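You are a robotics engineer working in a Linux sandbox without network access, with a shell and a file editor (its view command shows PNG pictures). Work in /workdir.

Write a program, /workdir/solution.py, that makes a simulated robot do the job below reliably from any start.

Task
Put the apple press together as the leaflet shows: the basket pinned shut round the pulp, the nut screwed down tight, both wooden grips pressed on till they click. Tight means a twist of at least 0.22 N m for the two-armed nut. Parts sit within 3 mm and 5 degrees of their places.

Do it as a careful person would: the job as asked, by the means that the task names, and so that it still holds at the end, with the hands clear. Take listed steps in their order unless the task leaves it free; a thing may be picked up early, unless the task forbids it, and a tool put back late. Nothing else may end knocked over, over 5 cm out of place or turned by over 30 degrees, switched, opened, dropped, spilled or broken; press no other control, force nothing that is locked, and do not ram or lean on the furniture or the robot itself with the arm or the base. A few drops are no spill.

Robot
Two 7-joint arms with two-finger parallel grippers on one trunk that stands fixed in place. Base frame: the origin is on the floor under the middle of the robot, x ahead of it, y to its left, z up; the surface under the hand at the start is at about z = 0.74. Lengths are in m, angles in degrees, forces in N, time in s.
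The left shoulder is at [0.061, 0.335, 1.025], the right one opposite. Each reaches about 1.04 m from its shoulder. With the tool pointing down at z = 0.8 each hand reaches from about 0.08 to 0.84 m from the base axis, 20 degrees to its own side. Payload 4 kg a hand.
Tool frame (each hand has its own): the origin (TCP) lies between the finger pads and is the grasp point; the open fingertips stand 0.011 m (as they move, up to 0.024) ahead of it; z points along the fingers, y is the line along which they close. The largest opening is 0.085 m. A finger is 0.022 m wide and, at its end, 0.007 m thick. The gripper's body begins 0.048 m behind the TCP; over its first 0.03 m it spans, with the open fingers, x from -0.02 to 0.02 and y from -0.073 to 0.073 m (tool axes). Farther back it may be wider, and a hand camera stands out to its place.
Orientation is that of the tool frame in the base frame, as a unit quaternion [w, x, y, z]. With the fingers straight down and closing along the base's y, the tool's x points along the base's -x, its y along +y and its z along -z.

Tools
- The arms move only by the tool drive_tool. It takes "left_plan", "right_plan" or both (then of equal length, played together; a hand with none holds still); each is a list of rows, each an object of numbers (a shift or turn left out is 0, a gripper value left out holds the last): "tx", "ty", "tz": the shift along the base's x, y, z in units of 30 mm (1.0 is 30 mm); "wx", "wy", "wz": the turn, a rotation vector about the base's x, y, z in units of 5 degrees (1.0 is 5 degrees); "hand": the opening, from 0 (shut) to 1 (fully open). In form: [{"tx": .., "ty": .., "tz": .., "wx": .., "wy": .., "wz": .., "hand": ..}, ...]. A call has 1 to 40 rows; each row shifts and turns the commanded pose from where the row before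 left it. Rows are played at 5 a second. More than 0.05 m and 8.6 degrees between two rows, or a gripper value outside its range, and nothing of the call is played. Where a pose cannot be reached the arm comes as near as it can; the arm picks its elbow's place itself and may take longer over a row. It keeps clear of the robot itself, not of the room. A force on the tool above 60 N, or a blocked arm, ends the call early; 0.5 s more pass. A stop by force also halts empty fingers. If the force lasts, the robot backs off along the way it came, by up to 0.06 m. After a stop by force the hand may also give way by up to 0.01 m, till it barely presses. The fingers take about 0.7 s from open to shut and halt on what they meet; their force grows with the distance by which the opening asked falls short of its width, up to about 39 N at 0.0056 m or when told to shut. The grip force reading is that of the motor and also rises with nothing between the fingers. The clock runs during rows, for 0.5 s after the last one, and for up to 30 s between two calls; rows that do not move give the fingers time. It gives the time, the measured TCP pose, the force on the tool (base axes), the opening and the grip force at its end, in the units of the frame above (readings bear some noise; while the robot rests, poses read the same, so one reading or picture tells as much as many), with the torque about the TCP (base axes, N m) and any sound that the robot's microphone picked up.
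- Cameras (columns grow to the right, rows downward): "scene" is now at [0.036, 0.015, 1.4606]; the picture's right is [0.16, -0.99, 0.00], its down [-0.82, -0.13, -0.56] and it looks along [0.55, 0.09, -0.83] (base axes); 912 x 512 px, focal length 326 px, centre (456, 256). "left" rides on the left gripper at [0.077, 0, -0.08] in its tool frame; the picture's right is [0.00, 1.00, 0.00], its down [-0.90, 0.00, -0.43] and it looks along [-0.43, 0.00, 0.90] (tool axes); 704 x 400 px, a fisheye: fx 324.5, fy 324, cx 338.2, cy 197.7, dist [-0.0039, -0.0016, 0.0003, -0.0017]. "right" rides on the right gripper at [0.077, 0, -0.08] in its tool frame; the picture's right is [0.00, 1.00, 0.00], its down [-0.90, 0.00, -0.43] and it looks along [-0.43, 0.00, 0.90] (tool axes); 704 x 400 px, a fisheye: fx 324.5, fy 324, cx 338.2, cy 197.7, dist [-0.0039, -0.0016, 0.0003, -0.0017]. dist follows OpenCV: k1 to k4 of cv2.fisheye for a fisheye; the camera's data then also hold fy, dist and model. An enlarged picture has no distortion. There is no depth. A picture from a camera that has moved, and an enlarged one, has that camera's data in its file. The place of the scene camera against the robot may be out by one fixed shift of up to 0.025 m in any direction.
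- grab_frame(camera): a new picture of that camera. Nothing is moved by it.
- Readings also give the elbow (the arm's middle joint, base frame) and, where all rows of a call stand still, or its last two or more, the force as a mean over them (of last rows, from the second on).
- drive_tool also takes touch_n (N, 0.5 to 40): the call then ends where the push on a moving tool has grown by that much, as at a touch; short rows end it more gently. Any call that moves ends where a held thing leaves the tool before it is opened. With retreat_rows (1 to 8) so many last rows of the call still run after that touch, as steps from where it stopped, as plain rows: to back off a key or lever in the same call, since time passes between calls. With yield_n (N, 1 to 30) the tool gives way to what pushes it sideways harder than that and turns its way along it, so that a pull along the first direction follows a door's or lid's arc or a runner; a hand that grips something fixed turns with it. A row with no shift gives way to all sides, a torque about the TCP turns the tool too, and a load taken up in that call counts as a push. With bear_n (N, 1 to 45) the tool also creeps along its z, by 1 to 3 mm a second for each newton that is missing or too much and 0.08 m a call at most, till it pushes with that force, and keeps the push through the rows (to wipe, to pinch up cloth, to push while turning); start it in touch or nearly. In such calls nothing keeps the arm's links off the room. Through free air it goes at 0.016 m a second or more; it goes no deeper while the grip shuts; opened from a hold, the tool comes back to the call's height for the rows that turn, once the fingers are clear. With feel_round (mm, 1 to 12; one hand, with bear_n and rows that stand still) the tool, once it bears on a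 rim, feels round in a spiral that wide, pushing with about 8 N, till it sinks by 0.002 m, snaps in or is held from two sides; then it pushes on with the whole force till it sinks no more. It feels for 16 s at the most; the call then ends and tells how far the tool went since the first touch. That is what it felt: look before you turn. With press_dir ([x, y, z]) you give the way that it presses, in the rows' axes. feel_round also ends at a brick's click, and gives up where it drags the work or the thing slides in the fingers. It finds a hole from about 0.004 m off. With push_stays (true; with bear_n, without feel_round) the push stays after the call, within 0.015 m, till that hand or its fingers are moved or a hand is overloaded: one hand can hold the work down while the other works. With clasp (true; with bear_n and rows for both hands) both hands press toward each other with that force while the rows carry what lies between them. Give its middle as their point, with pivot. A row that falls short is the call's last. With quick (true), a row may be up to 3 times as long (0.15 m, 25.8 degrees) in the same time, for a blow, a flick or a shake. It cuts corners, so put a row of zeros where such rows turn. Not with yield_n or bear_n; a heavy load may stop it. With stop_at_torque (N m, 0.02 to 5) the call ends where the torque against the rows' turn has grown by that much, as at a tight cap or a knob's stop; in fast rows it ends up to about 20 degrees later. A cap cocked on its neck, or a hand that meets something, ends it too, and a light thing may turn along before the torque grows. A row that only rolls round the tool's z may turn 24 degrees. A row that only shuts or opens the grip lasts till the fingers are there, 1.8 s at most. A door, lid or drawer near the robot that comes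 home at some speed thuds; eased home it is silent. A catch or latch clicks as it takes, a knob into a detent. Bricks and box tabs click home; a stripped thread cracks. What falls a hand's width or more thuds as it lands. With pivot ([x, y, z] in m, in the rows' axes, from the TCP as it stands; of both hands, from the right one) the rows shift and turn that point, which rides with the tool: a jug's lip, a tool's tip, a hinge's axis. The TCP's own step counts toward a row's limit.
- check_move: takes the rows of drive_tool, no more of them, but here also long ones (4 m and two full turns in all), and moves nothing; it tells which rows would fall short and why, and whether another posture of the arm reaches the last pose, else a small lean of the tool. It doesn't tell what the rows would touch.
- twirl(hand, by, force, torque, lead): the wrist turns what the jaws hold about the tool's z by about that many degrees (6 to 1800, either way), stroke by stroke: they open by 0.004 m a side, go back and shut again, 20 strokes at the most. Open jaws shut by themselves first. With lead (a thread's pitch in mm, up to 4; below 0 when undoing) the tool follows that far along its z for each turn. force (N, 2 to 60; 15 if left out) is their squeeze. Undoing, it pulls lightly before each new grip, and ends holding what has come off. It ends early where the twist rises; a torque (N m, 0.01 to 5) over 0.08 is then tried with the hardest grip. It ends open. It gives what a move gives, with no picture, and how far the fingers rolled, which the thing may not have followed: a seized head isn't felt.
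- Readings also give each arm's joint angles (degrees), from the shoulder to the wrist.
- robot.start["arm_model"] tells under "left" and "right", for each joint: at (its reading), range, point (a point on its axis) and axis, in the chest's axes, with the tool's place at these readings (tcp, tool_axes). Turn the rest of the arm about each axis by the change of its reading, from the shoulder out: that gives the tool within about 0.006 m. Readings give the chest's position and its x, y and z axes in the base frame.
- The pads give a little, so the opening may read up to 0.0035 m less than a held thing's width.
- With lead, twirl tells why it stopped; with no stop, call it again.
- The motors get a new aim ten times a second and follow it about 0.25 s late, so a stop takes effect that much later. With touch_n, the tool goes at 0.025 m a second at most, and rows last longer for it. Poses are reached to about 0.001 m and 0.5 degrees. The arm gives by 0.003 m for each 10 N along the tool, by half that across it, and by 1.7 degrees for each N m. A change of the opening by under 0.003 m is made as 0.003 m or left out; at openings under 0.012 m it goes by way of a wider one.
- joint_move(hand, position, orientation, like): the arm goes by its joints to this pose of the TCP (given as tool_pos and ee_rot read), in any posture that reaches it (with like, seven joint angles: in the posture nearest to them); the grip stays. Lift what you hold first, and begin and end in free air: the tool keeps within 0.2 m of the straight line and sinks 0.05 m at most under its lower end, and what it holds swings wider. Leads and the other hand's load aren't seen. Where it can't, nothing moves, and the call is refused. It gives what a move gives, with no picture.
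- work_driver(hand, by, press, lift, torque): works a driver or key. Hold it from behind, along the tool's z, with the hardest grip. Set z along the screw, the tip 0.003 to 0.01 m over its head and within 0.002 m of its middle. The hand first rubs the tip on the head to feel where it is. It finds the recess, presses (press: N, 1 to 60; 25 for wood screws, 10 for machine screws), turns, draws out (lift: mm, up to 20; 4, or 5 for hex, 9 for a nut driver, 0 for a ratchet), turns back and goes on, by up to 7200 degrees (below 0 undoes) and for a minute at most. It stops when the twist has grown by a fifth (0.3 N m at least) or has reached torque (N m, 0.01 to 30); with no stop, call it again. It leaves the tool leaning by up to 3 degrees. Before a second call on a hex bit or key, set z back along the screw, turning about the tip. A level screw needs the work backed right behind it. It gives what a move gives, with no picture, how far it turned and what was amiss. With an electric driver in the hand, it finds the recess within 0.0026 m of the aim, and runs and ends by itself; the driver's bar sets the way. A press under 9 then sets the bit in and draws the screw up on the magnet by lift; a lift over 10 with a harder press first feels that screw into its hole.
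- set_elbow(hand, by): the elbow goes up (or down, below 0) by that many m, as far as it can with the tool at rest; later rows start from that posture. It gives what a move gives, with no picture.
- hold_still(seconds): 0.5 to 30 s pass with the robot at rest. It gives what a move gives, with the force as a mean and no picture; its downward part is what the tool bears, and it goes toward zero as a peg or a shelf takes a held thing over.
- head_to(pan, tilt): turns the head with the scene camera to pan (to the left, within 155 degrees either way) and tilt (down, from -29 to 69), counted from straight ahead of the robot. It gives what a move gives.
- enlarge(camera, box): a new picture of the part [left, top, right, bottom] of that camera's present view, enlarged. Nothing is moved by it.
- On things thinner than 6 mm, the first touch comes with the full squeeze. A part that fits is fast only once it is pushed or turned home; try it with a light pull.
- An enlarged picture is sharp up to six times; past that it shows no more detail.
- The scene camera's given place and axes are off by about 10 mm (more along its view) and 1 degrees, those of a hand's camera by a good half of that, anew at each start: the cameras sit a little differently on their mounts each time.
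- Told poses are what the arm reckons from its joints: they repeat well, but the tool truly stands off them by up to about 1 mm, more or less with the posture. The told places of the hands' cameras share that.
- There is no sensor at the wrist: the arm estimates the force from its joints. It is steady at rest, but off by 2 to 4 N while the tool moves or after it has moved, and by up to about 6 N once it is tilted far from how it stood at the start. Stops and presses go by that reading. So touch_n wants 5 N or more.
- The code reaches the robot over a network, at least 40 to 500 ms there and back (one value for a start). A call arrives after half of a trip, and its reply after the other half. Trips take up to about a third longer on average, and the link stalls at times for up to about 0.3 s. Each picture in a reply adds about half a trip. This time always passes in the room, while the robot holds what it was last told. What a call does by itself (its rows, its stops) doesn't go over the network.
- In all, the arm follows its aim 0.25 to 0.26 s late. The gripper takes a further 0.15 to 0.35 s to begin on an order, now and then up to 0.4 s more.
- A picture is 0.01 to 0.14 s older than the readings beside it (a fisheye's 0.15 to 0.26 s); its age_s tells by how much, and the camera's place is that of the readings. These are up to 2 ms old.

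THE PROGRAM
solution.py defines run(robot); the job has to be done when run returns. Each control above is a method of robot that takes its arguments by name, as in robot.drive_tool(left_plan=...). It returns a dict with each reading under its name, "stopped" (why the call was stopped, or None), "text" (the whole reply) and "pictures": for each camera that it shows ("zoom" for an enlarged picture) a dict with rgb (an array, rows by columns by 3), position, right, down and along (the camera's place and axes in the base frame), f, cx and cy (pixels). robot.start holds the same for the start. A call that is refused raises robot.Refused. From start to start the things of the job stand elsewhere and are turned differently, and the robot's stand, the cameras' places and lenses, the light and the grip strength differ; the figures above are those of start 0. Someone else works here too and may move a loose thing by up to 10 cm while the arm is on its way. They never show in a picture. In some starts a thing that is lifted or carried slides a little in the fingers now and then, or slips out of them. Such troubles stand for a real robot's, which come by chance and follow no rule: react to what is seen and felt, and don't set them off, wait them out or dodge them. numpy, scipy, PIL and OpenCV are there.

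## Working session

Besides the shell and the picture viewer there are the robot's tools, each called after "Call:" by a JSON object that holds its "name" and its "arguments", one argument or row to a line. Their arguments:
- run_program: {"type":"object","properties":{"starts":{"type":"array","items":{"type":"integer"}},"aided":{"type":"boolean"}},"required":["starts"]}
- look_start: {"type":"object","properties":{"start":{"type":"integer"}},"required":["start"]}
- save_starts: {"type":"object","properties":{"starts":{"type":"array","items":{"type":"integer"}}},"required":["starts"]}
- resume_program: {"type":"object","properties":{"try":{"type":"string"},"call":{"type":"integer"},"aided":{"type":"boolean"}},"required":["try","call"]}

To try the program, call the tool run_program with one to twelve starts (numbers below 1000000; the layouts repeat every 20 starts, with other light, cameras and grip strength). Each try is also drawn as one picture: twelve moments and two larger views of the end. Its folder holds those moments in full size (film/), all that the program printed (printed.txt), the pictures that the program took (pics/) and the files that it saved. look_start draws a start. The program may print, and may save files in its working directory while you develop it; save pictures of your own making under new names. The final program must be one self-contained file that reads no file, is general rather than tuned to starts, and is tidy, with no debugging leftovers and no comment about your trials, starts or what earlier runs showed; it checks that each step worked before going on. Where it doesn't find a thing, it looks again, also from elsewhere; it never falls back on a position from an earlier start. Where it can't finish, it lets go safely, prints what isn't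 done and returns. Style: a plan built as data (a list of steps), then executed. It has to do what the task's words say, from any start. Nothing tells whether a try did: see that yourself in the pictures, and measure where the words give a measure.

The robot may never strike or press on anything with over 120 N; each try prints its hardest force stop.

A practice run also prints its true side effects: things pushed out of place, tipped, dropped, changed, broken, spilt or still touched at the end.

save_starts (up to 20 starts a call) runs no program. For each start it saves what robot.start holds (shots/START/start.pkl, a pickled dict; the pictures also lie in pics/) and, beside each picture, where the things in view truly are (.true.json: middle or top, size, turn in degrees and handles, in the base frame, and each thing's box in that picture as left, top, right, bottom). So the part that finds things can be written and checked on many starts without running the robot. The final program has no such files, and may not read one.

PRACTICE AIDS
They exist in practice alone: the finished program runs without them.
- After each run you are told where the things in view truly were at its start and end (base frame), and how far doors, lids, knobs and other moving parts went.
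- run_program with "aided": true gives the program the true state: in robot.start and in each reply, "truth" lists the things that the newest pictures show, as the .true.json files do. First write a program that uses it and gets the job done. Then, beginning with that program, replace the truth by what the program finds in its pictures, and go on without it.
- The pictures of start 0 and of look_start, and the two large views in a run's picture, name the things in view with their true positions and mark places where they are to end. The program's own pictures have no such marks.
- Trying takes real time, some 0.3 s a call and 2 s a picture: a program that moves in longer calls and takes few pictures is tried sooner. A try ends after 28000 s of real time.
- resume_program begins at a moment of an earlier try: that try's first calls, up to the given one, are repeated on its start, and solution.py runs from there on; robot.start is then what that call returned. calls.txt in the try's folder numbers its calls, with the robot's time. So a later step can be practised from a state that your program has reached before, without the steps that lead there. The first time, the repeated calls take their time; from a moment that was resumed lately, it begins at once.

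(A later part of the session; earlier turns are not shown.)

Call:
{"name": "run_program", "arguments": {
  "starts": [40,41,42,43,44,45,46,47,48,49,50,51],
  "aided": true
}}

```text
start 40: the program ran to its end; ended at 725 s after 358 calls; force stops 0; side effects: none; picture: runs/035_start40/film.png
truly, at the start (base frame, m): iron press pan middle [0.515, 0.115, 0.83], turned -103.0 degrees; basket half with black eyes middle [0.586, 0.346, 0.783], turned -56.0 degrees; basket half with red eyes middle [0.391, 0.338, 0.783], turned 71.0 degrees; pressing disc middle [0.608, -0.074, 0.756], turned -81.0 degrees; thick steel washer middle [0.383, -0.198, 0.744], turned -112.0 degrees; brass-headed pin middle [0.452, 0.5, 0.771], turned -84.0 degrees; dark spacer block middle [0.406, -0.069, 0.747], turned -63.0 degrees; brass-headed pin middle [0.598, 0.518, 0.771], turned -84.0 degrees; dark spacer block middle [0.491, -0.094, 0.747], turned -72.0 degrees; two-armed nut middle [0.326, -0.141, 0.76], turned -93.0 degrees; wooden grip middle [0.477, -0.251, 0.761], turned -78.0 degrees; wooden grip middle [0.674, -0.283, 0.761], turned -125.0 degrees; leaflet middle [0.798, 0.113, 0.873], turned -95.0 degrees; pin holder middle [0.452, 0.5, 0.758], turned -84.0 degrees; pin holder middle [0.598, 0.518, 0.758], turned -84.0 degrees
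truly, at the end (base frame, m): iron press pan middle [0.515, 0.115, 0.83], turned -103.0 degrees; basket half with black eyes middle [0.556, 0.105, 0.813], turned -104.0 degrees; basket half with red eyes middle [0.501, 0.12, 0.813], turned 76.0 degrees; pressing disc middle [0.608, -0.074, 0.756], turned -81.0 degrees; thick steel washer middle [0.383, -0.198, 0.744], turned -112.0 degrees; brass-headed pin middle [0.509, 0.035, 0.838], turned 161.0 degrees; dark spacer block middle [0.406, -0.069, 0.747], turned -63.0 degrees; brass-headed pin middle [0.548, 0.191, 0.838], turned 173.0 degrees; dark spacer block middle [0.491, -0.094, 0.747], turned -72.0 degrees; two-armed nut middle [0.326, -0.141, 0.76], turned -93.0 degrees; wooden grip middle [0.477, -0.251, 0.761], turned -78.0 degrees; wooden grip middle [0.674, -0.283, 0.761], turned -125.0 degrees; leaflet middle [0.801, 0.112, 0.873], turned -95.0 degrees
OK second pin
OK first pin

start 41: the program ran to its end; ended at 711 s after 380 calls; force stops 0; side effects: none; picture: runs/035_start41/film.png
truly, at the start (base frame, m): iron press pan middle [0.433, 0.087, 0.83], turned -92.0 degrees; basket half with black eyes middle [0.586, 0.322, 0.783], turned -106.0 degrees; basket half with red eyes middle [0.359, 0.367, 0.783], turned 106.0 degrees; pressing disc middle [0.591, -0.087, 0.756], turned -90.0 degrees; thick steel washer middle [0.411, -0.263, 0.744], turned -121.0 degrees; brass-headed pin middle [0.47, 0.403, 0.771], turned -105.0 degrees; dark spacer block middle [0.454, -0.056, 0.747], turned -81.0 degrees; brass-headed pin middle [0.445, 0.514, 0.771], turned -105.0 degrees; dark spacer block middle [0.396, -0.136, 0.747], turned -78.0 degrees; two-armed nut middle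 [0.314, -0.128, 0.76], turned -82.0 degrees; wooden grip middle [0.649, -0.19, 0.761], turned -107.0 degrees; wooden grip middle [0.476, -0.255, 0.761], turned -65.0 degrees; pin holder middle [0.47, 0.403, 0.758], turned -105.0 degrees; pin holder middle [0.445, 0.514, 0.758], turned -105.0 degrees; leaflet middle [0.811, 0.093, 0.873], turned -76.0 degrees
truly, at the end (base frame, m): iron press pan middle [0.433, 0.087, 0.83], turned -92.0 degrees; basket half with black eyes middle [0.475, 0.086, 0.813], turned -91.0 degrees; basket half with red eyes middle [0.418, 0.087, 0.813], turned 88.0 degrees; pressing disc middle [0.591, -0.087, 0.756], turned -90.0 degrees; thick steel washer middle [0.411, -0.263, 0.744], turned -121.0 degrees; brass-headed pin middle [0.47, 0.196, 0.747], turned 51.0 degrees; dark spacer block middle [0.454, -0.056, 0.747], turned -81.0 degrees; brass-headed pin middle [0.449, 0.166, 0.838], turned -155.0 degrees; dark spacer block middle [0.396, -0.136, 0.747], turned -78.0 degrees; two-armed nut middle [0.314, -0.128, 0.76], turned -82.0 degrees; wooden grip middle [0.649, -0.19, 0.761], turned -107.0 degrees; wooden grip middle [0.476, -0.255, 0.761], turned -65.0 degrees; pin holder middle [0.47, 0.403, 0.758], turned -105.0 degrees; pin holder middle [0.445, 0.514, 0.758], turned -105.0 degrees; leaflet middle [0.811, 0.093, 0.873], turned -76.0 degrees
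OK second pin
FAILED first pin

start 42: the program ran to its end; ended at 924 s after 418 calls; force stops 0; side effects: none; picture: runs/035_start42/film.png
truly, at the start (base frame, m): iron press pan middle [0.419, 0.096, 0.83], turned -65.0 degrees; basket half with black eyes middle [0.553, 0.342, 0.783], turned -84.0 degrees; basket half with red eyes middle [0.44, 0.334, 0.783], turned 87.0 degrees; pressing disc middle [0.547, -0.102, 0.756], turned -87.0 degrees; thick steel washer middle [0.396, -0.259, 0.744], turned -102.0 degrees; brass-headed pin middle [0.455, 0.513, 0.771], turned -96.0 degrees; dark spacer block middle [0.45, -0.07, 0.747], turned -90.0 degrees; brass-headed pin middle [0.675, 0.402, 0.771], turned -99.0 degrees; dark spacer block middle [0.449, -0.168, 0.747], turned -97.0 degrees; two-armed nut middle [0.369, -0.123, 0.76], turned -110.0 degrees; wooden grip middle [0.622, -0.225, 0.761], turned -78.0 degrees; wooden grip middle [0.667, -0.278, 0.761], turned -53.0 degrees; leaflet middle [0.739, 0.125, 0.873], turned -91.0 degrees
truly, at the end (base frame, m): iron press pan middle [0.419, 0.096, 0.83], turned -65.0 degrees; basket half with black eyes middle [0.458, 0.114, 0.813], turned -66.0 degrees; basket half with red eyes middle [0.406, 0.089, 0.813], turned 115.0 degrees; pressing disc middle [0.547, -0.102, 0.756], turned -87.0 degrees; thick steel washer middle [0.396, -0.259, 0.744], turned -102.0 degrees; brass-headed pin middle [0.397, 0.18, 0.786], turned -170.0 degrees; dark spacer block middle [0.45, -0.07, 0.747], turned -90.0 degrees; brass-headed pin middle [0.675, 0.402, 0.771], turned -99.0 degrees; dark spacer block middle [0.449, -0.168, 0.747], turned -97.0 degrees; two-armed nut middle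 [0.369, -0.123, 0.76], turned -110.0 degrees; wooden grip middle [0.622, -0.225, 0.761], turned -78.0 degrees; wooden grip middle [0.667, -0.278, 0.761], turned -53.0 degrees; pin holder middle [0.455, 0.513, 0.758], turned -96.0 degrees
FAILED second pin

start 43: the program ran to its end; ended at 485 s after 243 calls; force stops 0; side effects: none; picture: runs/035_start43/film.png
truly, at the start (base frame, m): iron press pan middle [0.537, 0.101, 0.83], turned -106.0 degrees; basket half with black eyes middle [0.517, 0.34, 0.783], turned -91.0 degrees; basket half with red eyes middle [0.352, 0.274, 0.783], turned 87.0 degrees; pressing disc middle [0.62, -0.103, 0.756], turned -109.0 degrees; thick steel washer middle [0.47, -0.239, 0.744], turned -57.0 degrees; brass-headed pin middle [0.412, 0.478, 0.771], turned -53.0 degrees; dark spacer block middle [0.489, -0.062, 0.747], turned -72.0 degrees; brass-headed pin middle [0.627, 0.366, 0.771], turned -85.0 degrees; dark spacer block middle [0.405, -0.107, 0.747], turned -68.0 degrees; two-armed nut middle [0.329, -0.134, 0.76], turned -93.0 degrees; wooden grip middle [0.54, -0.207, 0.761], turned -107.0 degrees; wooden grip middle [0.492, -0.167, 0.761], turned -54.0 degrees; pin holder middle [0.627, 0.366, 0.758], turned -85.0 degrees; pin holder middle [0.412, 0.478, 0.758], turned -53.0 degrees; leaflet middle [0.837, 0.069, 0.873], turned -94.0 degrees
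truly, at the end (base frame, m): iron press pan middle [0.537, 0.101, 0.83], turned -106.0 degrees; basket half with black eyes middle [0.578, 0.089, 0.813], turned -107.0 degrees; basket half with red eyes middle [0.523, 0.105, 0.813], turned 74.0 degrees; pressing disc middle [0.62, -0.103, 0.756], turned -109.0 degrees; thick steel washer middle [0.47, -0.239, 0.744], turned -57.0 degrees; brass-headed pin middle [0.412, 0.478, 0.771], turned -53.0 degrees; dark spacer block middle [0.489, -0.062, 0.747], turned -72.0 degrees; brass-headed pin middle [0.749, 0.215, 0.747], turned 5.0 degrees; dark spacer block middle [0.405, -0.107, 0.747], turned -68.0 degrees; two-armed nut middle [0.329, -0.134, 0.76], turned -93.0 degrees; wooden grip middle [0.54, -0.207, 0.761], turned -107.0 degrees; wooden grip middle [0.492, -0.167, 0.761], turned -54.0 degrees; leaflet middle [0.841, 0.069, 0.873], turned -95.0 degrees; pin holder middle [0.627, 0.366, 0.758], turned -85.0 degrees; pin holder middle [0.412, 0.478, 0.758], turned -53.0 degrees
Setback: the red-eyed half isn't where it was.
FAILED second pin

start 44: the program ran to its end; ended at 668 s after 345 calls; force stops 0; side effects: none; picture: runs/035_start44/film.png
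truly, at the start (base frame, m): iron press pan middle [0.517, 0.098, 0.83], turned -109.0 degrees; basket half with black eyes middle [0.656, 0.327, 0.783], turned -76.0 degrees; basket half with red eyes middle [0.475, 0.347, 0.783], turned 98.0 degrees; pressing disc middle [0.599, -0.111, 0.756], turned -85.0 degrees; thick steel washer middle [0.44, -0.236, 0.744], turned -82.0 degrees; brass-headed pin middle [0.351, 0.441, 0.771], turned -117.0 degrees; dark spacer block middle [0.334, -0.027, 0.747], turned -86.0 degrees; brass-headed pin middle [0.502, 0.508, 0.771], turned -120.0 degrees; dark spacer block middle [0.456, -0.163, 0.747], turned -67.0 degrees; two-armed nut middle [0.369, -0.157, 0.76], turned -109.0 degrees; wooden grip middle [0.533, -0.237, 0.761], turned -101.0 degrees; wooden grip middle [0.537, -0.308, 0.761], turned -97.0 degrees
truly, at the end (base frame, m): iron press pan middle [0.517, 0.098, 0.83], turned -109.0 degrees; basket half with black eyes middle [0.556, 0.084, 0.813], turned -109.0 degrees; basket half with red eyes middle [0.503, 0.102, 0.813], turned 71.0 degrees; pressing disc middle [0.599, -0.111, 0.756], turned -85.0 degrees; thick steel washer middle [0.44, -0.236, 0.744], turned -82.0 degrees; brass-headed pin middle [0.419, 0.155, 0.747], turned 118.0 degrees; dark spacer block middle [0.334, -0.027, 0.747], turned -86.0 degrees; brass-headed pin middle [0.556, 0.169, 0.838], turned 66.0 degrees; dark spacer block middle [0.456, -0.163, 0.747], turned -67.0 degrees; two-armed nut middle [0.369, -0.157, 0.76], turned -109.0 degrees; wooden grip middle [0.533, -0.237, 0.761], turned -101.0 degrees; wooden grip middle [0.537, -0.308, 0.761], turned -97.0 degrees; pin holder middle [0.351, 0.44, 0.758], turned -117.0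 degrees; pin holder middle [0.502, 0.508, 0.758], turned -120.0 degrees; leaflet middle [0.828, 0.158, 0.873], turned -90.0 degrees
OK second pin
FAILED first pin

start 45: the program ran to its end; ended at 608 s after 247 calls; force stops 0; side effects: none; picture: runs/035_start45/film.png
truly, at the start (base frame, m): iron press pan middle [0.508, 0.085, 0.83], turned -86.0 degrees; basket half with black eyes middle [0.58, 0.302, 0.783], turned -101.0 degrees; basket half with red eyes middle [0.381, 0.331, 0.783], turned 61.0 degrees; pressing disc middle [0.543, -0.143, 0.756], turned -90.0 degrees; thick steel washer middle [0.425, -0.266, 0.744], turned -86.0 degrees; brass-headed pin middle [0.369, 0.473, 0.771], turned -78.0 degrees; dark spacer block middle [0.442, -0.062, 0.747], turned -101.0 degrees; brass-headed pin middle [0.553, 0.504, 0.771], turned -109.0 degrees; dark spacer block middle [0.398, -0.149, 0.747], turned -76.0 degrees; two-armed nut middle [0.302, -0.067, 0.76], turned -99.0 degrees; wooden grip middle [0.667, -0.198, 0.761], turned -85.0 degrees; wooden grip middle [0.476, -0.243, 0.761], turned -122.0 degrees
truly, at the end (base frame, m): iron press pan middle [0.508, 0.085, 0.83], turned -86.0 degrees; basket half with black eyes middle [0.55, 0.088, 0.813], turned -86.0 degrees; basket half with red eyes middle [0.493, 0.084, 0.813], turned 94.0 degrees; pressing disc middle [0.543, -0.143, 0.756], turned -90.0 degrees; thick steel washer middle [0.425, -0.266, 0.744], turned -86.0 degrees; brass-headed pin middle [0.505, 0.155, 0.797], turned -177.0 degrees; dark spacer block middle [0.442, -0.062, 0.747], turned -101.0 degrees; brass-headed pin middle [0.553, 0.504, 0.771], turned -109.0 degrees; dark spacer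 block middle [0.398, -0.149, 0.747], turned -76.0 degrees; two-armed nut middle [0.302, -0.067, 0.76], turned -99.0 degrees; wooden grip middle [0.667, -0.198, 0.761], turned -85.0 degrees; wooden grip middle [0.476, -0.243, 0.761], turned -122.0 degrees; pin holder middle [0.369, 0.473, 0.758], turned -78.0 degrees; leaflet middle [0.807, 0.191, 0.873], turned -104.0 degrees; pin holder middle [0.553, 0.504, 0.758], turned -109.0 degrees
Setback: the red-eyed half isn't where it was.
FAILED second pin

start 46: the program ran to its end; ended at 867 s after 449 calls; force stops 0; side effects: none; picture: runs/035_start46/film.png
truly, at the start (base frame, m): iron press pan middle [0.444, 0.064, 0.83], turned -88.0 degrees; basket half with black eyes middle [0.567, 0.305, 0.783], turned -93.0 degrees; basket half with red eyes middle [0.341, 0.278, 0.783], turned 85.0 degrees; pressing disc middle [0.569, -0.128, 0.756], turned -109.0 degrees; thick steel washer middle [0.436, -0.219, 0.744], turned -108.0 degrees; brass-headed pin middle [0.485, 0.428, 0.771], turned -89.0 degrees; dark spacer block middle [0.44, -0.073, 0.747], turned -97.0 degrees; brass-headed pin middle [0.417, 0.5, 0.771], turned -104.0 degrees; dark spacer block middle [0.433, -0.149, 0.747], turned -101.0 degrees; two-armed nut middle [0.359, -0.168, 0.76], turned -85.0 degrees; wooden grip middle [0.589, -0.26, 0.761], turned -118.0 degrees; wooden grip middle [0.497, -0.303, 0.761], turned -111.0 degrees; leaflet middle [0.799, 0.163, 0.873], turned -92.0 degrees
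truly, at the end (base frame, m): iron press pan middle [0.444, 0.064, 0.83], turned -88.0 degrees; basket half with black eyes middle [0.486, 0.065, 0.813], turned -89.0 degrees; basket half with red eyes middle [0.428, 0.063, 0.813], turned 91.0 degrees; pressing disc middle [0.569, -0.128, 0.756], turned -109.0 degrees; thick steel washer middle [0.436, -0.219, 0.744], turned -108.0 degrees; brass-headed pin middle [0.485, 0.428, 0.771], turned -89.0 degrees; dark spacer block middle [0.44, -0.073, 0.747], turned -97.0 degrees; brass-headed pin middle [0.456, 0.153, 0.798], turned 179.0 degrees; dark spacer block middle [0.433, -0.149, 0.747], turned -101.0 degrees; two-armed nut middle [0.359, -0.168, 0.76], turned -85.0 degrees; wooden grip middle [0.589, -0.26, 0.761], turned -118.0 degrees; wooden grip middle [0.497, -0.303, 0.761], turned -111.0 degrees; pin holder middle [0.417, 0.5, 0.758], turned -104.0 degrees; pin holder middle [0.485, 0.428, 0.758], turned -89.0 degrees
FAILED second pin

start 47: the program ran to its end; ended at 646 s after 343 calls; force stops 0; side effects: none; picture: runs/035_start47/film.png
truly, at the start (base frame, m): iron press pan middle [0.505, 0.102, 0.83], turned -98.0 degrees; basket half with black eyes middle [0.589, 0.314, 0.783], turned -96.0 degrees; basket half with red eyes middle [0.378, 0.33, 0.783], turned 108.0 degrees; pressing disc middle [0.608, -0.125, 0.756], turned -102.0 degrees; thick steel washer middle [0.408, -0.234, 0.744], turned -82.0 degrees; brass-headed pin middle [0.398, 0.481, 0.771], turned -104.0 degrees; dark spacer block middle [0.474, -0.043, 0.747], turned -91.0 degrees; brass-headed pin middle [0.568, 0.529, 0.771], turned -74.0 degrees; dark spacer block middle [0.459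, -0.152, 0.747], turned -86.0 degrees; two-armed nut middle [0.341, -0.096, 0.76], turned -87.0 degrees; wooden grip middle [0.485, -0.283, 0.761], turned -79.0 degrees; wooden grip middle [0.627, -0.272, 0.761], turned -128.0 degrees; leaflet middle [0.773, 0.172, 0.873], turned -84.0 degrees
truly, at the end (base frame, m): iron press pan middle [0.505, 0.102, 0.83], turned -98.0 degrees; basket half with black eyes middle [0.547, 0.096, 0.813], turned -97.0 degrees; basket half with red eyes middle [0.49, 0.103, 0.813], turned 83.0 degrees; pressing disc middle [0.608, -0.125, 0.756], turned -102.0 degrees; thick steel washer middle [0.408, -0.234, 0.744], turned -82.0 degrees; brass-headed pin middle [0.462, 0.166, 0.747], turned 135.0 degrees; dark spacer block middle [0.474, -0.043, 0.747], turned -91.0 degrees; brass-headed pin middle [0.529, 0.179, 0.838], turned 2.0 degrees; dark spacer block middle [0.459, -0.152, 0.747], turned -86.0 degrees; two-armed nut middle [0.341, -0.096, 0.76], turned -87.0 degrees; wooden grip middle [0.485, -0.283, 0.761], turned -79.0 degrees; wooden grip middle [0.627, -0.272, 0.761], turned -128.0 degrees; pin holder middle [0.398, 0.481, 0.758], turned -104.0 degrees; leaflet middle [0.773, 0.172, 0.873], turned -84.0 degrees
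OK second pin
FAILED first pin

start 48: the program ran to its end; ended at 900 s after 471 calls; force stops 0; side effects: none; picture: runs/035_start48/film.png
truly, at the start (base frame, m): iron press pan middle [0.47, 0.122, 0.83], turned -91.0 degrees; basket half with black eyes middle [0.591, 0.351, 0.783], turned -86.0 degrees; basket half with red eyes middle [0.372, 0.319, 0.783], turned 95.0 degrees; pressing disc middle [0.545, -0.09, 0.756], turned -88.0 degrees; thick steel washer middle [0.419, -0.211, 0.744], turned -90.0 degrees; brass-headed pin middle [0.465, 0.526, 0.771], turned -121.0 degrees; dark spacer block middle [0.415, -0.062, 0.747], turned -74.0 degrees; brass-headed pin middle [0.553, 0.511, 0.771], turned -111.0 degrees; dark spacer block middle [0.435, -0.149, 0.747], turned -92.0 degrees; two-armed nut middle [0.293, -0.126, 0.76], turned -88.0 degrees; wooden grip middle [0.485, -0.275, 0.761], turned -105.0 degrees; wooden grip middle [0.548, -0.21, 0.761], turned -72.0 degrees; leaflet middle [0.772, -0.008, 0.873], turned -106.0 degrees
truly, at the end (base frame, m): iron press pan middle [0.47, 0.122, 0.83], turned -91.0 degrees; basket half with black eyes middle [0.512, 0.121, 0.813], turned -90.0 degrees; basket half with red eyes middle [0.455, 0.122, 0.813], turned 89.0 degrees; pressing disc middle [0.545, -0.09, 0.756], turned -88.0 degrees; thick steel washer middle [0.419, -0.211, 0.744], turned -90.0 degrees; brass-headed pin middle [0.515, 0.205, 0.788], turned 55.0 degrees; dark spacer block middle [0.415, -0.062, 0.747], turned -74.0 degrees; brass-headed pin middle [0.553, 0.511, 0.771], turned -111.0 degrees; dark spacer block middle [0.435, -0.149, 0.747], turned -92.0 degrees; two-armed nut middle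 [0.293, -0.126, 0.76], turned -88.0 degrees; wooden grip middle [0.485, -0.275, 0.761], turned -105.0 degrees; wooden grip middle [0.548, -0.21, 0.761], turned -72.0 degrees; pin holder middle [0.466, 0.526, 0.758], turned -121.0 degrees; pin holder middle [0.553, 0.511, 0.758], turned -111.0 degrees
FAILED second pin

start 49: the program ran to its end; ended at 1487 s after 696 calls; force stops 0; side effects: none; picture: runs/035_start49/film.png
truly, at the start (base frame, m): iron press pan middle [0.479, 0.092, 0.83], turned -83.0 degrees; basket half with black eyes middle [0.601, 0.352, 0.783], turned -79.0 degrees; basket half with red eyes middle [0.4, 0.339, 0.783], turned 51.0 degrees; pressing disc middle [0.582, -0.123, 0.756], turned -91.0 degrees; thick steel washer middle [0.343, -0.214, 0.744], turned -110.0 degrees; brass-headed pin middle [0.372, 0.516, 0.771], turned -103.0 degrees; dark spacer block middle [0.39, -0.068, 0.747], turned -85.0 degrees; brass-headed pin middle [0.645, 0.509, 0.771], turned -74.0 degrees; dark spacer block middle [0.462, -0.159, 0.747], turned -106.0 degrees; two-armed nut middle [0.3, -0.022, 0.76], turned -97.0 degrees; wooden grip middle [0.551, -0.229, 0.761], turned -121.0 degrees; wooden grip middle [0.548, -0.288, 0.761], turned -88.0 degrees
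truly, at the end (base frame, m): iron press pan middle [0.479, 0.092, 0.83], turned -83.0 degrees; basket half with black eyes middle [0.522, 0.098, 0.813], turned -83.0 degrees; basket half with red eyes middle [0.465, 0.09, 0.813], turned 98.0 degrees; pressing disc middle [0.582, -0.123, 0.756], turned -91.0 degrees; thick steel washer middle [0.343, -0.214, 0.744], turned -110.0 degrees; brass-headed pin middle [0.682, 0.276, 0.765], turned -111.0 degrees; dark spacer block middle [0.39, -0.068, 0.747], turned -85.0 degrees; brass-headed pin middle [0.645, 0.509, 0.771], turned -74.0 degrees; dark spacer block middle [0.462, -0.159, 0.747], turned -106.0 degrees; two-armed nut middle [0.3, -0.022, 0.76], turned -97.0 degrees; wooden grip middle [0.551, -0.229, 0.761], turned -121.0 degrees; wooden grip middle [0.548, -0.288, 0.761], turned -88.0 degrees; pin holder middle [0.372, 0.516, 0.758], turned -103.0 degrees; pin holder middle [0.645, 0.509, 0.758], turned -74.0 degrees
TIME second pin

start 50: the program ran to its end; ended at 884 s after 467 calls; force stops 0; side effects: none; picture: runs/035_start50/film.png
truly, at the start (base frame, m): iron press pan middle [0.419, 0.083, 0.83], turned -79.0 degrees; basket half with black eyes middle [0.524, 0.339, 0.783], turned -76.0 degrees; basket half with red eyes middle [0.349, 0.343, 0.783], turned 104.0 degrees; pressing disc middle [0.567, -0.133, 0.756], turned -85.0 degrees; thick steel washer middle [0.442, -0.257, 0.744], turned -96.0 degrees; brass-headed pin middle [0.412, 0.515, 0.771], turned -100.0 degrees; dark spacer block middle [0.449, -0.075, 0.747], turned -87.0 degrees; brass-headed pin middle [0.585, 0.509, 0.771], turned -78.0 degrees; dark spacer block middle [0.455, -0.158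, 0.747], turned -96.0 degrees; two-armed nut middle [0.357, -0.145, 0.76], turned -127.0 degrees; wooden grip middle [0.588, -0.238, 0.761], turned -65.0 degrees; wooden grip middle [0.555, -0.332, 0.761], turned -118.0 degrees
truly, at the end (base frame, m): iron press pan middle [0.419, 0.083, 0.83], turned -79.0 degrees; basket half with black eyes middle [0.461, 0.091, 0.813], turned -79.0 degrees; basket half with red eyes middle [0.404, 0.08, 0.813], turned 101.0 degrees; pressing disc middle [0.567, -0.133, 0.756], turned -85.0 degrees; thick steel washer middle [0.442, -0.257, 0.744], turned -96.0 degrees; brass-headed pin middle [0.418, 0.173, 0.798], turned -174.0 degrees; dark spacer block middle [0.449, -0.075, 0.747], turned -87.0 degrees; brass-headed pin middle [0.585, 0.509, 0.771], turned -78.0 degrees; dark spacer block middle [0.455, -0.158, 0.747], turned -96.0 degrees; two-armed nut middle [0.357, -0.145, 0.76], turned -127.0 degrees; wooden grip middle [0.588, -0.238, 0.761], turned -65.0 degrees; wooden grip middle [0.555, -0.332, 0.761], turned -118.0 degrees; pin holder middle [0.412, 0.515, 0.758], turned -100.0 degrees; pin holder middle [0.585, 0.509, 0.758], turned -78.0 degrees
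FAILED second pin

start 51: the program ran to its end; ended at 1326 s after 559 calls; force stops 0; side effects: none; picture: runs/035_start51/film.png
truly, at the start (base frame, m): iron press pan middle [0.436, 0.118, 0.83], turned -79.0 degrees; basket half with black eyes middle [0.582, 0.336, 0.783], turned -103.0 degrees; basket half with red eyes middle [0.458, 0.346, 0.783], turned 85.0 degrees; pressing disc middle [0.569, -0.135, 0.756], turned -99.0 degrees; thick steel washer middle [0.445, -0.23, 0.744], turned -90.0 degrees; brass-headed pin middle [0.355, 0.468, 0.771], turned -115.0 degrees; dark spacer block middle [0.459, -0.049, 0.747], turned -88.0 degrees; brass-headed pin middle [0.638, 0.489, 0.771], turned -88.0 degrees; dark spacer block middle [0.459, -0.123, 0.747], turned -84.0 degrees; two-armed nut middle [0.36, -0.114, 0.76], turned -90.0 degrees; wooden grip middle [0.676, -0.177, 0.761], turned -129.0 degrees; wooden grip middle [0.59, -0.247, 0.761], turned -94.0 degrees; leaflet middle [0.785, 0.088, 0.873], turned -100.0 degrees; pin holder middle [0.355, 0.468, 0.758], turned -115.0 degrees; pin holder middle [0.638, 0.489, 0.758], turned -88.0 degrees
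truly, at the end (base frame, m): iron press pan middle [0.436, 0.118, 0.83], turned -79.0 degrees; basket half with black eyes middle [0.476, 0.126, 0.813], turned -79.0 degrees; basket half with red eyes middle [0.421, 0.115, 0.813], turned 101.0 degrees; pressing disc middle [0.569, -0.135, 0.756], turned -99.0 degrees; thick steel washer middle [0.445, -0.23, 0.744], turned -90.0 degrees; brass-headed pin middle [0.457, 0.077, 0.837], turned -85.0 degrees; dark spacer block middle [0.459, -0.049, 0.747], turned -88.0 degrees; brass-headed pin middle [0.433, 0.198, 0.838], turned 165.0 degrees; dark spacer block middle [0.459, -0.123, 0.747], turned -84.0 degrees; two-armed nut middle [0.36, -0.114, 0.76], turned -90.0 degrees; wooden grip middle [0.676, -0.177, 0.761], turned -129.0 degrees; wooden grip middle [0.59, -0.247, 0.761], turned -94.0 degrees; pin holder middle [0.355, 0.468, 0.758], turned -115.0 degrees
OK second pin
TIME first pin
```

```bash
cd /workdir && for r in 034 035; do echo "== $r"; for d in runs/${r}_start*; do echo "$(basename $d) drops=$(grep -c CHAOS $d/log.txt) $(grep -E '^(OK|FAILED|TIME)' $d/printed.txt | tr '\n' ';')"; done; done; for s in 41 42 43 44 45 46 47 48 49 50 51; do echo "--- $s"; grep -E "CHAOS|SAY" runs/035_start$s/log.txt | sed -e 's/SAY Setback://' -e 's/the //g' -e 's/ row.*\] / /' | cut -c1-70 | awk '{printf "%s | ", $0} END {print ""}' | tr -s ' '; done
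```

```text
== 034
034_start1 drops=3 OK pin one side of the basket;OK pin the other side of the basket;
034_start10 drops=2 FAILED pin one side of the basket;FAILED pin the other side of the basket;
034_start13 drops=3 OK pin one side of the basket;OK pin the other side of the basket;
034_start15 drops=2 FAILED pin one side of the basket;OK pin the other side of the basket;
034_start16 drops=3 FAILED pin one side of the basket;OK pin the other side of the basket;
034_start19 drops=4 FAILED pin one side of the basket;OK pin the other side of the basket;
034_start2 drops=3 FAILED pin one side of the basket;OK pin the other side of the basket;
034_start3 drops=2 FAILED pin one side of the basket;OK pin the other side of the basket;
034_start5 drops=2 FAILED pin one side of the basket;FAILED pin the other side of the basket;
034_start6 drops=2 OK pin one side of the basket;OK pin the other side of the basket;
034_start7 drops=3 FAILED pin one side of the basket;OK pin the other side of the basket;
034_start8 drops=2 OK pin one side of the basket;FAILED pin the other side of the basket;
== 035
035_start40 drops=6 OK second pin;OK first pin;
035_start41 drops=4 OK second pin;FAILED first pin;
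035_start42 drops=1 FAILED second pin;
035_start43 drops=2 FAILED second pin;
035_start44 drops=3 OK second pin;FAILED first pin;
035_start45 drops=1 FAILED second pin;
035_start46 drops=1 FAILED second pin;
035_start47 drops=3 OK second pin;FAILED first pin;
035_start48 drops=1 FAILED second pin;
035_start49 drops=2 TIME second pin;
035_start50 drops=1 FAILED second pin;
035_start51 drops=5 OK second pin;TIME first pin;
--- 41
 216.6 CHAOS second pin r 98 | 224.3 second pin slipped out of fingers | 331.9 CHAOS second pin r 116 | 338.7 second pin slipped out of fingers | 483.7 fingers can't get at second pin | 527.7 CHAOS second pin r 98 | 536.0 second pin slipped out of fingers | 602.1 SAY OK second pin | 617.1 CHAOS first pin r 117 | 622.3 first pin slipped out of fingers | 638.4 fingers can't get at first pin | 655.8 fingers can't get at first pin | 674.1 fingers can't get at first pin | 693.2 fingers can't get at first pin | 710.5 fingers can't get at first pin | 710.5 SAY FAILED first pin | 
--- 42
 287.0 CHAOS second pin r 94 | 294.7 second pin slipped out of fingers | 345.8 fingers can't get at second pin | 535.2 second pin is nowhere to be seen | 684.1 second pin is nowhere to be seen | 732.7 fingers can't get at second pin | 922.8 second pin is nowhere to be seen | 922.8 SAY FAILED second pin | 
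--- 43
 157.8 red-eyed half isn't where it was. | 262.7 CHAOS second pin r 112 | 267.4 second pin slipped out of fingers | 309.2 CHAOS second pin r 104 | 314.4 second pin slipped out of fingers | 356.5 fingers missed second pin | 397.5 fingers missed second pin | 414.6 fingers can't get at second pin | 435.4 fingers can't get at second pin | 485.2 fingers can't get at second pin | 485.2 SAY FAILED second pin | 
--- 44
 203.1 CHAOS second pin r 115 | 208.9 second pin slipped out of fingers | 357.9 joint_move was refused: it found no way there; nothing moved | 386.7 CHAOS second pin r 112 | 394.4 second pin slipped out of fingers | 398.9 joint_move was refused: it found no way there; nothing moved | 400.6 joint_move was refused: it found no way there; nothing moved | 538.1 SAY OK second pin | 553.9 CHAOS first pin r 117 | 559.4 first pin slipped out of fingers | 579.2 fingers can't get at first pin | 598.8 fingers can't get at first pin | 622.1 fingers can't get at first pin | 646.9 fingers can't get at first pin | 667.9 fingers can't get at first pin | 667.9 SAY FAILED first pin | 
--- 45
 190.1 red-eyed half isn't where it was. | 316.2 CHAOS second pin r 97 | 323.6 second pin slipped out of fingers | 377.3 fingers can't get at second pin | 435.9 fingers can't get at second pin | 501.6 fingers can't get at second pin | 557.1 fingers can't get at second pin | 607.5 fingers can't get at second pin | 607.5 SAY FAILED second pin | 
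--- 46
 218.5 CHAOS second pin r 100 | 225.6 second pin slipped out of fingers | 355.1 second pin is nowhere to be seen | 487.2 second pin is nowhere to be seen | 613.0 second pin is nowhere to be seen | 736.8 second pin is nowhere to be seen | 866.4 second pin is nowhere to be seen | 866.4 SAY FAILED second pin | 
--- 47
 207.0 CHAOS second pin r 117 | 213.2 second pin slipped out of fingers | 254.4 second pin slipped out of fingers | 287.1 CHAOS second pin r 114 | 294.3 second pin slipped out of fingers | 369.2 SAY OK second pin | 386.3 CHAOS first pin r 101 | 392.1 first pin slipped out of fingers | 446.0 fingers can't get at first pin | 523.4 fingers can't get at first pin | 557.5 left arm was stopped on its way | 602.3 left arm was stopped on its way | 645.6 fingers can't get at first pin | 645.6 SAY FAILED first pin | 
--- 48
 219.9 CHAOS second pin r 98 | 226.9 second pin slipped out of fingers | 369.0 second pin is nowhere to be seen | 498.7 second pin is nowhere to be seen | 629.7 second pin is nowhere to be seen | 775.8 second pin is nowhere to be seen | 900.1 second pin is nowhere to be seen | 900.1 SAY FAILED second pin | 
--- 49
 233.0 CHAOS second pin r 98 | 240.2 second pin slipped out of fingers | 288.2 second pin slipped out of fingers | 392.7 CHAOS second pin r 106 | 399.8 second pin slipped out of fingers | 649.4 second pin is nowhere to be seen | 899.3 second pin is nowhere to be seen | 1190.9 second pin is nowhere to be seen | 1486.5 second pin is nowhere to be seen | 1486.5 SAY TIME second pin | 
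--- 50
 210.1 CHAOS second pin r 98 | 217.2 second pin slipped out of fingers | 349.9 second pin is nowhere to be seen | 490.8 second pin is nowhere to be seen | 618.0 second pin is nowhere to be seen | 736.2 second pin is nowhere to be seen | 884.0 second pin is nowhere to be seen | 884.0 SAY FAILED second pin | 
--- 51
 246.1 CHAOS second pin r 110 | 252.5 second pin slipped out of fingers | 303.1 CHAOS second pin r 99 | 309.2 second pin slipped out of fingers | 413.1 right arm was stopped on its way | 429.7 right arm was stopped on its way | 457.8 CHAOS second pin r 110 | 464.3 second pin slipped out of fingers | 638.3 SAY OK second pin | 656.7 CHAOS first pin r 111 | 662.4 first pin slipped out of fingers | 768.1 CHAOS first pin r 95 | 775.0 first pin slipped out of fingers | 951.6 first pin is nowhere to be seen | 1131.7 first pin is nowhere to be seen | 1323.8 first pin is nowhere to be seen | 1323.8 SAY TIME first pin | 
```

```bash
cd /workdir && cat dev/dbg.py | head -120; for s in 41 44; do echo "--- $s"; awk '$1>560' runs/035_start$s/log.txt | grep -v "^ *$" | tail -25 | cut -c1-220; done
```

```text
# ===== development wrapper =====
import pickle as _pk, time as _tm, traceback as _tb, os as _os
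np.set_printoptions(precision=2, suppress=True, linewidth=220)
_ST = {"t": 0.0, "truth": None, "n": 0, "rec": [], "log": "log.txt", "pics": 0}
def note(*a):
    with open(_ST["log"], "a") as f: __import__("builtins").print("%6.1f" % _ST["t"], *a, file=f)
def _truth_frame(t):
    n=t['name']; c=np.array([*t['centre'][:2],t['foot_top_z'][0]]); y=t['yaw']
    if 'pan' in n: return 'PAN',pose(c+.0131*toward(y+90),Z*(y-90))
    if 'half' in n: return ('BLACK_HALF' if 'black' in n else 'RED_HALF'),pose(c-.028*toward(y+90),Z*(y+90))
    for k,s in (('holder','HOLDER'),('brass','PIN'),('disc','DISC'),('spacer','SPACER'),('washer','WASHER'),('nut','NUT'),('grip','GRIP'),('leaflet','LEAFLET')):
        if k in n: return s,pose(c,Z*(y+90*(s=='LEAFLET')))
    return None,None
def _watch(r):
    seen = _ST.setdefault("seen", [])
    for t in r["truth"]:
        c = np.array(t["centre"]); same = [u for u in seen if u["name"] == t["name"]]
        near = min(same, key=lambda u: np.linalg.norm(c - u["centre"]), default=None)
        if near and np.linalg.norm(c - near["centre"]) < .004 and abs(near["tilt"] - t["tilt"]) < 4: continue
        held = any(h + "_tool_pos" in r and r[h + "_grasp_force"] > 8 and np.linalg.norm(c - r[h + "_tool_pos"]) < .075 for h in ("left", "right"))
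        if held or "left_tool_pos" not in r: continue
        if _ST["n"] > 40: note("      TRUTH", t["name"], np.round(c * 1000), "tilt", t["tilt"], "yaw", t["yaw"], "foot", t["foot_top_z"][0])
        seen.append(t)
class _Spy:
    def __init__(s, robot): s._r = robot; s.start = robot.start; s.Refused = getattr(robot, "Refused", RuntimeError)
    def __getattr__(s, name):
        def f(**k):
            r = getattr(s._r, name)(**k); _ST["n"] += 1; _ST["t"] = r.get("time_s", _ST["t"])
            if r.get("truth"): _ST["truth"] = r["truth"]; _watch(r)
            q = dict(r); q["pictures"] = {c: {**p, "rgb": cv2.imencode(".png", p["rgb"], [cv2.IMWRITE_PNG_COMPRESSION, 1])[1]} for c, p in (r.get("pictures") or {}).items()}
            _ST["rec"].append((name, k, q))
            h = k.get("hand") or k.get("camera") or ("left" if "left_plan" in k else "right")
            extra = [l[:150] for l in r["text"].split("\n") if l and not l.startswith(("left_", "right_", "chest", "head", "time_s", "left joints", "right joints"))]
            if name == "enlarge": return r
            if h + "_tool_pos" not in r: note("#%d" % _ST["n"], name, extra); return r
            w, x, y, z = r[h + "_ee_rot"]; T = pose(r[h + "_tool_pos"], Rotation.from_quat([x, y, z, w]).as_rotvec(degrees=True)); l, yw = lean_and_yaw(T)
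            o = {a: b for a, b in k.items() if not a.endswith("_plan") and a != "hand"}
            note("    #%d" % _ST["n"], name[:5], h[0], np.round(T[:3, 3] * 1000, 1), "yaw %.1f lean %.1f" % (yw, np.linalg.norm(l)), "F", r[h + "_ft_force"], "w", r[h + "_grip_width"], "j7", r[h + "_joint angles"][6], o or "", extra or "")
            return r
        return f
_refine = refine
def refine(views, shape, start, *a, **k):
    t0 = _tm.time(); fit = _refine(views, shape, start, *a, **k)
    nm = [n for n, s in globals().items() if s is shape and n.isupper()]; nm = nm[0] if nm else "?"; out = ""
    c = [(t, _truth_frame(t)[1]) for t in _ST["truth"] or [] if _truth_frame(t)[0] == nm]
    if c:
        t, T = min(c, key=lambda x: np.linalg.norm(x[1][:3, 3] - fit.frame[:3, 3]))
        out = "| true-err %s yaw %.1f truetilt %s" % (np.round((fit.frame[:3, 3] - T[:3, 3]) * 1000, 1), wrap(bearing(fit.frame[:3, 0]) - bearing(T[:3, 0])), t["tilt"])
    note("  fit #%d" % _ST["n"], nm, "q %.2f" % fit.quality, np.round(fit.frame[:3, 3] * 1000, 1), "yaw %.1f tilt %.1f" % (bearing(fit.frame[:3, 0]), tilt(fit.frame)), "d", np.round((fit.frame[:3, 3] - start[:3, 3]) * 1000, 1), out)
    if "hook" in _ST: _ST["hook"](views, shape, start, fit, a, k)
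    return fit
_print = __import__("builtins").print
def print(*a):
    _print(*a)
    if _ST.get("live"): note("SAY", *a)
def _wrap(cls, name, show):
    f = getattr(cls, name)
    def g(s, *a, **k):
        t0 = _tm.process_time(); r = f(s, *a, **k); note("  >", name, *show(s, a, k, r), "cpu %.1f" % (_tm.process_time() - t0)); return r
    setattr(cls, name, g)
def _acc(s, a, k, r):
    view, part, fit = a[:3]
    n = [len(visible_edges(view, part.shape, fit.frame, 300, b).points) for b in ([view.fingers, *s.scenery(part)], ())]
    return part.name, "%.2f" % r, "q %.2f" % fit.quality, "score %.2f" % contrast(view, part.shape, fit.frame, grid(), .7 * part.kind.margin * MM)[0], "share %.2f" % (n[0] / max(n[1], 1)), "tilt %.0f" % tilt(fit.frame), np.round(carry(fit.frame, part.shape.middle) * 1000), k or ""
_wrap(Bench, "evidence", _acc)
_wrap(Bench, "inspect", lambda s, a, k, r: (a[0].name, r) + ((a[0].middle * 1000, "tilt %.0f" % tilt(a[0].frame)) if a[0].frame is not None else ()))
_wrap(Bench, "sits", lambda s, a, k, r: (a[0].name, r, (inverse(s.seat_pose(a[1])) @ a[0].frame)[:3, 3] * 1000, "tilt %.1f" % tilt(a[0].frame)))
_wrap(Bench, "see_load", lambda s, a, k, r: (r, inverse(s.hand.hold)[:3, 3] * 1000))
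_wrap(Bench, "plan", lambda s, a, k, r: (a[0].name, r and (r[0].side, "pitch %.0f" % (180 - tilt(r[1].tool)), "wrist %.0f" % r[0].wrist(a[0].frame @ r[1].tool), "strain %.2f" % r[0].strain(a[0].frame @ r[1].tool))))
_attempt = attempt
def attempt(bench, action, *a):
    def f(bench, *a):
        note("STEP", action.__name__, a[:1], bench.setbacks, "call", _ST["n"])
        _ST.setdefault("states", []).append(dict(n=_ST["n"], step=[i for i, s in enumerate(PLAN) if s[1] is action and s[2][:1] == a[:1]], parts={k: (p.frame, p.known, p.fitted) for k, p in bench.parts.items()}, mounts={k: h.mount for k, h in bench.hands.items()}, tables={k: h.table for k, h in bench.hands.items()}, hand=bench.hand and bench.hand.side))
        return action(bench, *a)
    return _attempt(bench, f, *a)
_run = run
def run(robot):
    _ST["live"] = True
    try: _run(_Spy(robot))
    except Exception: note(_tb.format_exc()); _print(_tb.format_exc())
    finally:
        if "hook" not in _ST: _pk.dump((dict(robot.start), _ST["rec"]), open("rec.pkl", "wb")); _pk.dump(_ST.get("states"), open("states.pkl", "wb"))
--- 41
 697.4   fit #374 PIN q 0.96 [449.1 211.2 747.6] yaw 39.7 tilt 90.3 d [-2.7 -1.5  0.1] | true-err [-20.9  15.2   9.6] yaw -11.3 truetilt 90
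 697.4   fit #374 PIN q 0.62 [477.4 184.5 793.8] yaw 174.5 tilt 176.8 d [ 0.2 -1.5 -0.2] | true-err [ 28.4  18.5 -17.2] yaw -30.5 truetilt 0
 697.4   > evidence first pin 0.71 q 0.96 score 0.74 share 1.00 tilt 90 [470. 194. 747.] {'doubt': 0.15} cpu 0.0
 697.4   fit #375 PIN q 0.39 [483.1 229.  748.3] yaw -83.0 tilt 92.0 d [-3.1  1.7  0.8] | true-err [13.1 33.  10.3] yaw -134.0 truetilt 90
 697.4   fit #375 PIN q 0.39 [509.3 178.  747.2] yaw 161.3 tilt 89.2 d [-0.4 -2.8 -0.3] | true-err [ 39.3 -18.    9.2] yaw 110.3 truetilt 90
 697.4   fit #375 PIN q 0.55 [454.8 216.9 747.3] yaw 60.9 tilt 89.9 d [-6.6 -3.  -0.2] | true-err [-15.2  20.9   9.3] yaw 9.9 truetilt 90
 697.4   fit #375 PIN q 0.55 [478.7 186.7 793.9] yaw -177.2 tilt 179.0 d [ 0.  -1.  -0.1] | true-err [ 29.7  20.7 -17.1] yaw -22.2 truetilt 0
 697.4   > evidence first pin 0.00 q 0.55 score 0.56 share 1.00 tilt 90 [472. 196. 747.] {'doubt': 0.15} cpu 0.0
 697.4   fit #376 PIN q 0.73 [455.4 145.  747.7] yaw -95.3 tilt 90.9 d [-7.5  3.9  0.2] | true-err [-14.6 -51.    9.7] yaw -146.3 truetilt 90
 697.4   fit #376 PIN q 0.63 [506.6 149.2 747.5] yaw 36.5 tilt 90.0 d [ 4.2  3.  -0. ] | true-err [ 36.6 -46.8   9.5] yaw -14.5 truetilt 90
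 697.4   fit #376 PIN q 0.00 [490.9 155.8 747.5] yaw 0.0 tilt 90.0 d [0. 0. 0.] | true-err [ 20.9 -40.2   9.5] yaw -51.0 truetilt 90
 697.4   fit #376 PIN q 0.68 [487.  178.  793.8] yaw -179.2 tilt 174.9 d [-0.7  0.9 -0.2] | true-err [ 38.   12.  -17.2] yaw -24.2 truetilt 0
 697.4   > evidence first pin 0.31 q 0.73 score 0.43 share 0.48 tilt 91 [473. 166. 747.] {'doubt': 0.15} cpu 0.0
 705.6     #377 drive l [470.5 235.7 885.6] yaw 167.9 lean 17.6 F [-0.6, -0.3, 0.5] w 0.0853 j7 0.2  
 710.5     #379 drive l [436.6 268.9 857.7] yaw 71.0 lean 34.1 F [-0.1, 0.2, 2.0] w 0.0853 j7 77.4  
 710.5   fit #380 PIN q 0.97 [449.5 211.3 747.8] yaw -25.6 tilt 90.9 d [0.3 0.1 0.2] | true-err [-20.5  15.3   9.8] yaw -76.6 truetilt 90
 710.5   fit #380 PIN q 0.46 [438.8 185.  748. ] yaw 174.2 tilt 92.1 d [1.  2.4 0.5] | true-err [-31.2 -11.   10. ] yaw 123.2 truetilt 90
 710.5   fit #380 PIN q 0.98 [449.4 211.3 747.9] yaw -85.9 tilt 91.0 d [4.2 5.2 0.4] | true-err [-20.6  15.3   9.9] yaw -136.9 truetilt 90
 710.5   fit #380 PIN q 0.50 [478.5 186.9 793.3] yaw -179.7 tilt 179.7 d [-2.6 -2.  -0.7] | true-err [ 29.5  20.9 -17.7] yaw -24.7 truetilt 0
 710.5   > evidence first pin 0.67 q 0.98 score 0.68 share 1.00 tilt 91 [470. 194. 747.]  cpu 0.0
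 710.5   > inspect first pin True [470.18 194.01 747.4 ] tilt 91 cpu 1.5
 710.5   > plan first pin None cpu 0.1
 710.5   > plan first pin None cpu 0.2
 710.5 SAY Setback: the fingers can't get at the first pin
 710.5 SAY FAILED first pin
--- 44
 652.8   fit #336 PIN q 0.32 [644.7 167.  745.9] yaw -3.6 tilt 86.6 d [-0.4 -2.4 -1.6] | true-err [ 88.7  -2.  -65.1] yaw -69.6 truetilt 0
 652.8   fit #336 PIN q 0.34 [601.3 169.4 794. ] yaw 173.6 tilt 178.7 d [-3.  -0.1 -0. ] | true-err [ 45.3   0.4 -17. ] yaw 107.6 truetilt 0
 652.8   > evidence first pin 0.13 q 0.58 score 0.22 share 0.26 tilt 94 [610. 158. 747.] {'doubt': 0.15} cpu 0.0
 652.8   fit #337 PIN q 0.31 [382.5 184.7 748. ] yaw -68.7 tilt 91.1 d [0.6 1.1 0.5] | true-err [-36.5  29.7  10. ] yaw 173.3 truetilt 90
 652.8   fit #337 PIN q 0.37 [364.  140.3 747.5] yaw 39.9 tilt 89.9 d [-0.5 -7.4 -0. ] | true-err [-55.  -14.7   9.5] yaw -78.1 truetilt 90
 652.8   fit #337 PIN q 0.32 [417.5 188.  747.7] yaw -152.0 tilt 90.4 d [2.6 0.5 0.2] | true-err [-1.5 33.   9.7] yaw 90.0 truetilt 90
 652.8   fit #337 PIN q 0.67 [409.2 147.5 793.8] yaw 177.3 tilt 177.9 d [ 1.4 -0.2 -0.2] | true-err [-9.8 -7.5 55.8] yaw 59.3 truetilt 90
 652.8   > evidence first pin 0.32 q 0.67 score 0.49 share 1.00 tilt 178 [410. 147. 767.] {'doubt': 0.15} cpu 0.0
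 652.8   fit #338 PIN q 0.17 [636.9 197.7 747.5] yaw 160.4 tilt 90.2 d [-1.8 -4.3 -0. ] | true-err [ 80.9  28.7 -63.5] yaw 94.4 truetilt 0
 652.8   fit #338 PIN q 0.34 [643.9 163.2 745.8] yaw 173.6 tilt 86.4 d [ 0.8 -0.2 -1.7] | true-err [ 87.9  -5.8 -65.2] yaw 107.6 truetilt 0
 652.8   fit #338 PIN q 0.22 [604.5 216.5 748.1] yaw -80.2 tilt 91.3 d [-2.6  1.6  0.6] | true-err [ 48.5  47.5 -62.9] yaw -146.2 truetilt 0
 652.8   fit #338 PIN q 0.38 [600.6 169.7 793.9] yaw 176.3 tilt 177.3 d [-6.5 -2.  -0.1] | true-err [ 44.6   0.7 -17.1] yaw 110.3 truetilt 0
 652.8   > evidence first pin 0.00 q 0.38 score 0.27 share 0.40 tilt 177 [602. 169. 767.] {'doubt': 0.15} cpu 0.0
 664.5     #339 drive l [421.3 252.6 841.6] yaw 90.0 lean 42.9 F [-1.9, 2.2, -1.0] w 0.0852 j7 170.0  
 667.9     #341 drive l [404.4 150.2 884.4] yaw 74.2 lean 8.6 F [-1.6, 0.8, -0.5] w 0.0852 j7 116.3  
 667.9   fit #342 PIN q 0.96 [445.2 166.2 746.8] yaw 123.6 tilt 90.3 d [ 0.2  1.9 -1.1] | true-err [26.2 11.2  8.8] yaw 5.6 truetilt 90
 667.9   fit #342 PIN q 0.52 [448.6 130.  750.2] yaw -17.5 tilt 95.7 d [ 0.3 -2.5  2.7] | true-err [ 29.6 -25.   12.2] yaw -135.5 truetilt 90
 667.9   fit #342 PIN q 0.96 [445.2 166.2 746.7] yaw 121.9 tilt 90.3 d [ 2.1 -1.8 -0.8] | true-err [26.2 11.2  8.7] yaw 3.9 truetilt 90
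 667.9   fit #342 PIN q 0.50 [412.  140.6 793.4] yaw -179.7 tilt 171.3 d [ 1.1 -7.5 -0.6] | true-err [ -7.  -14.4  55.4] yaw 62.3 truetilt 90
 667.9   > evidence first pin 0.87 q 0.96 score 0.90 share 1.00 tilt 90 [421. 154. 747.]  cpu 0.0
 667.9   > inspect first pin True [421.24 153.66 746.61] tilt 90 cpu 1.0
 667.9   > plan first pin None cpu 0.0
 667.9   > plan first pin None cpu 0.2
 667.9 SAY Setback: the fingers can't get at the first pin
 667.9 SAY FAILED first pin
```

```bash
cd /workdir && mkdir -p /tmp/new2 && cp dev/p[1-4]_*.py /tmp/new2/ && cp dev/final_v1.py solution.py && md5sum solution.py && cat dev/ends.py
```

```text
bb4b8724be6d3b4562bd3adf4031129a  solution.py
from rp import *
# ends.py RUN.START:call ...  -> the pictures taken at (or last before) those calls
ims=[]
for a in sys.argv[1:]:
    run,n=a.split(':'); st,R=rec(run); n=min(int(n),len(R))
    while R[n-1][0]!='enlarge': n-=1
    im=dec(R[n-1][2])['pictures']['zoom']['rgb']; im=(255*(im/255.)**.75).astype(np.uint8).copy()
    cv2.putText(im,f'{run}:{n}',(10,40),0,1.2,(255,255,255),2); ims.append(im)
if os.path.exists('/tmp/a.png'): os.remove('/tmp/a.png')
sheet(ims,4,w=400,h=400)
```

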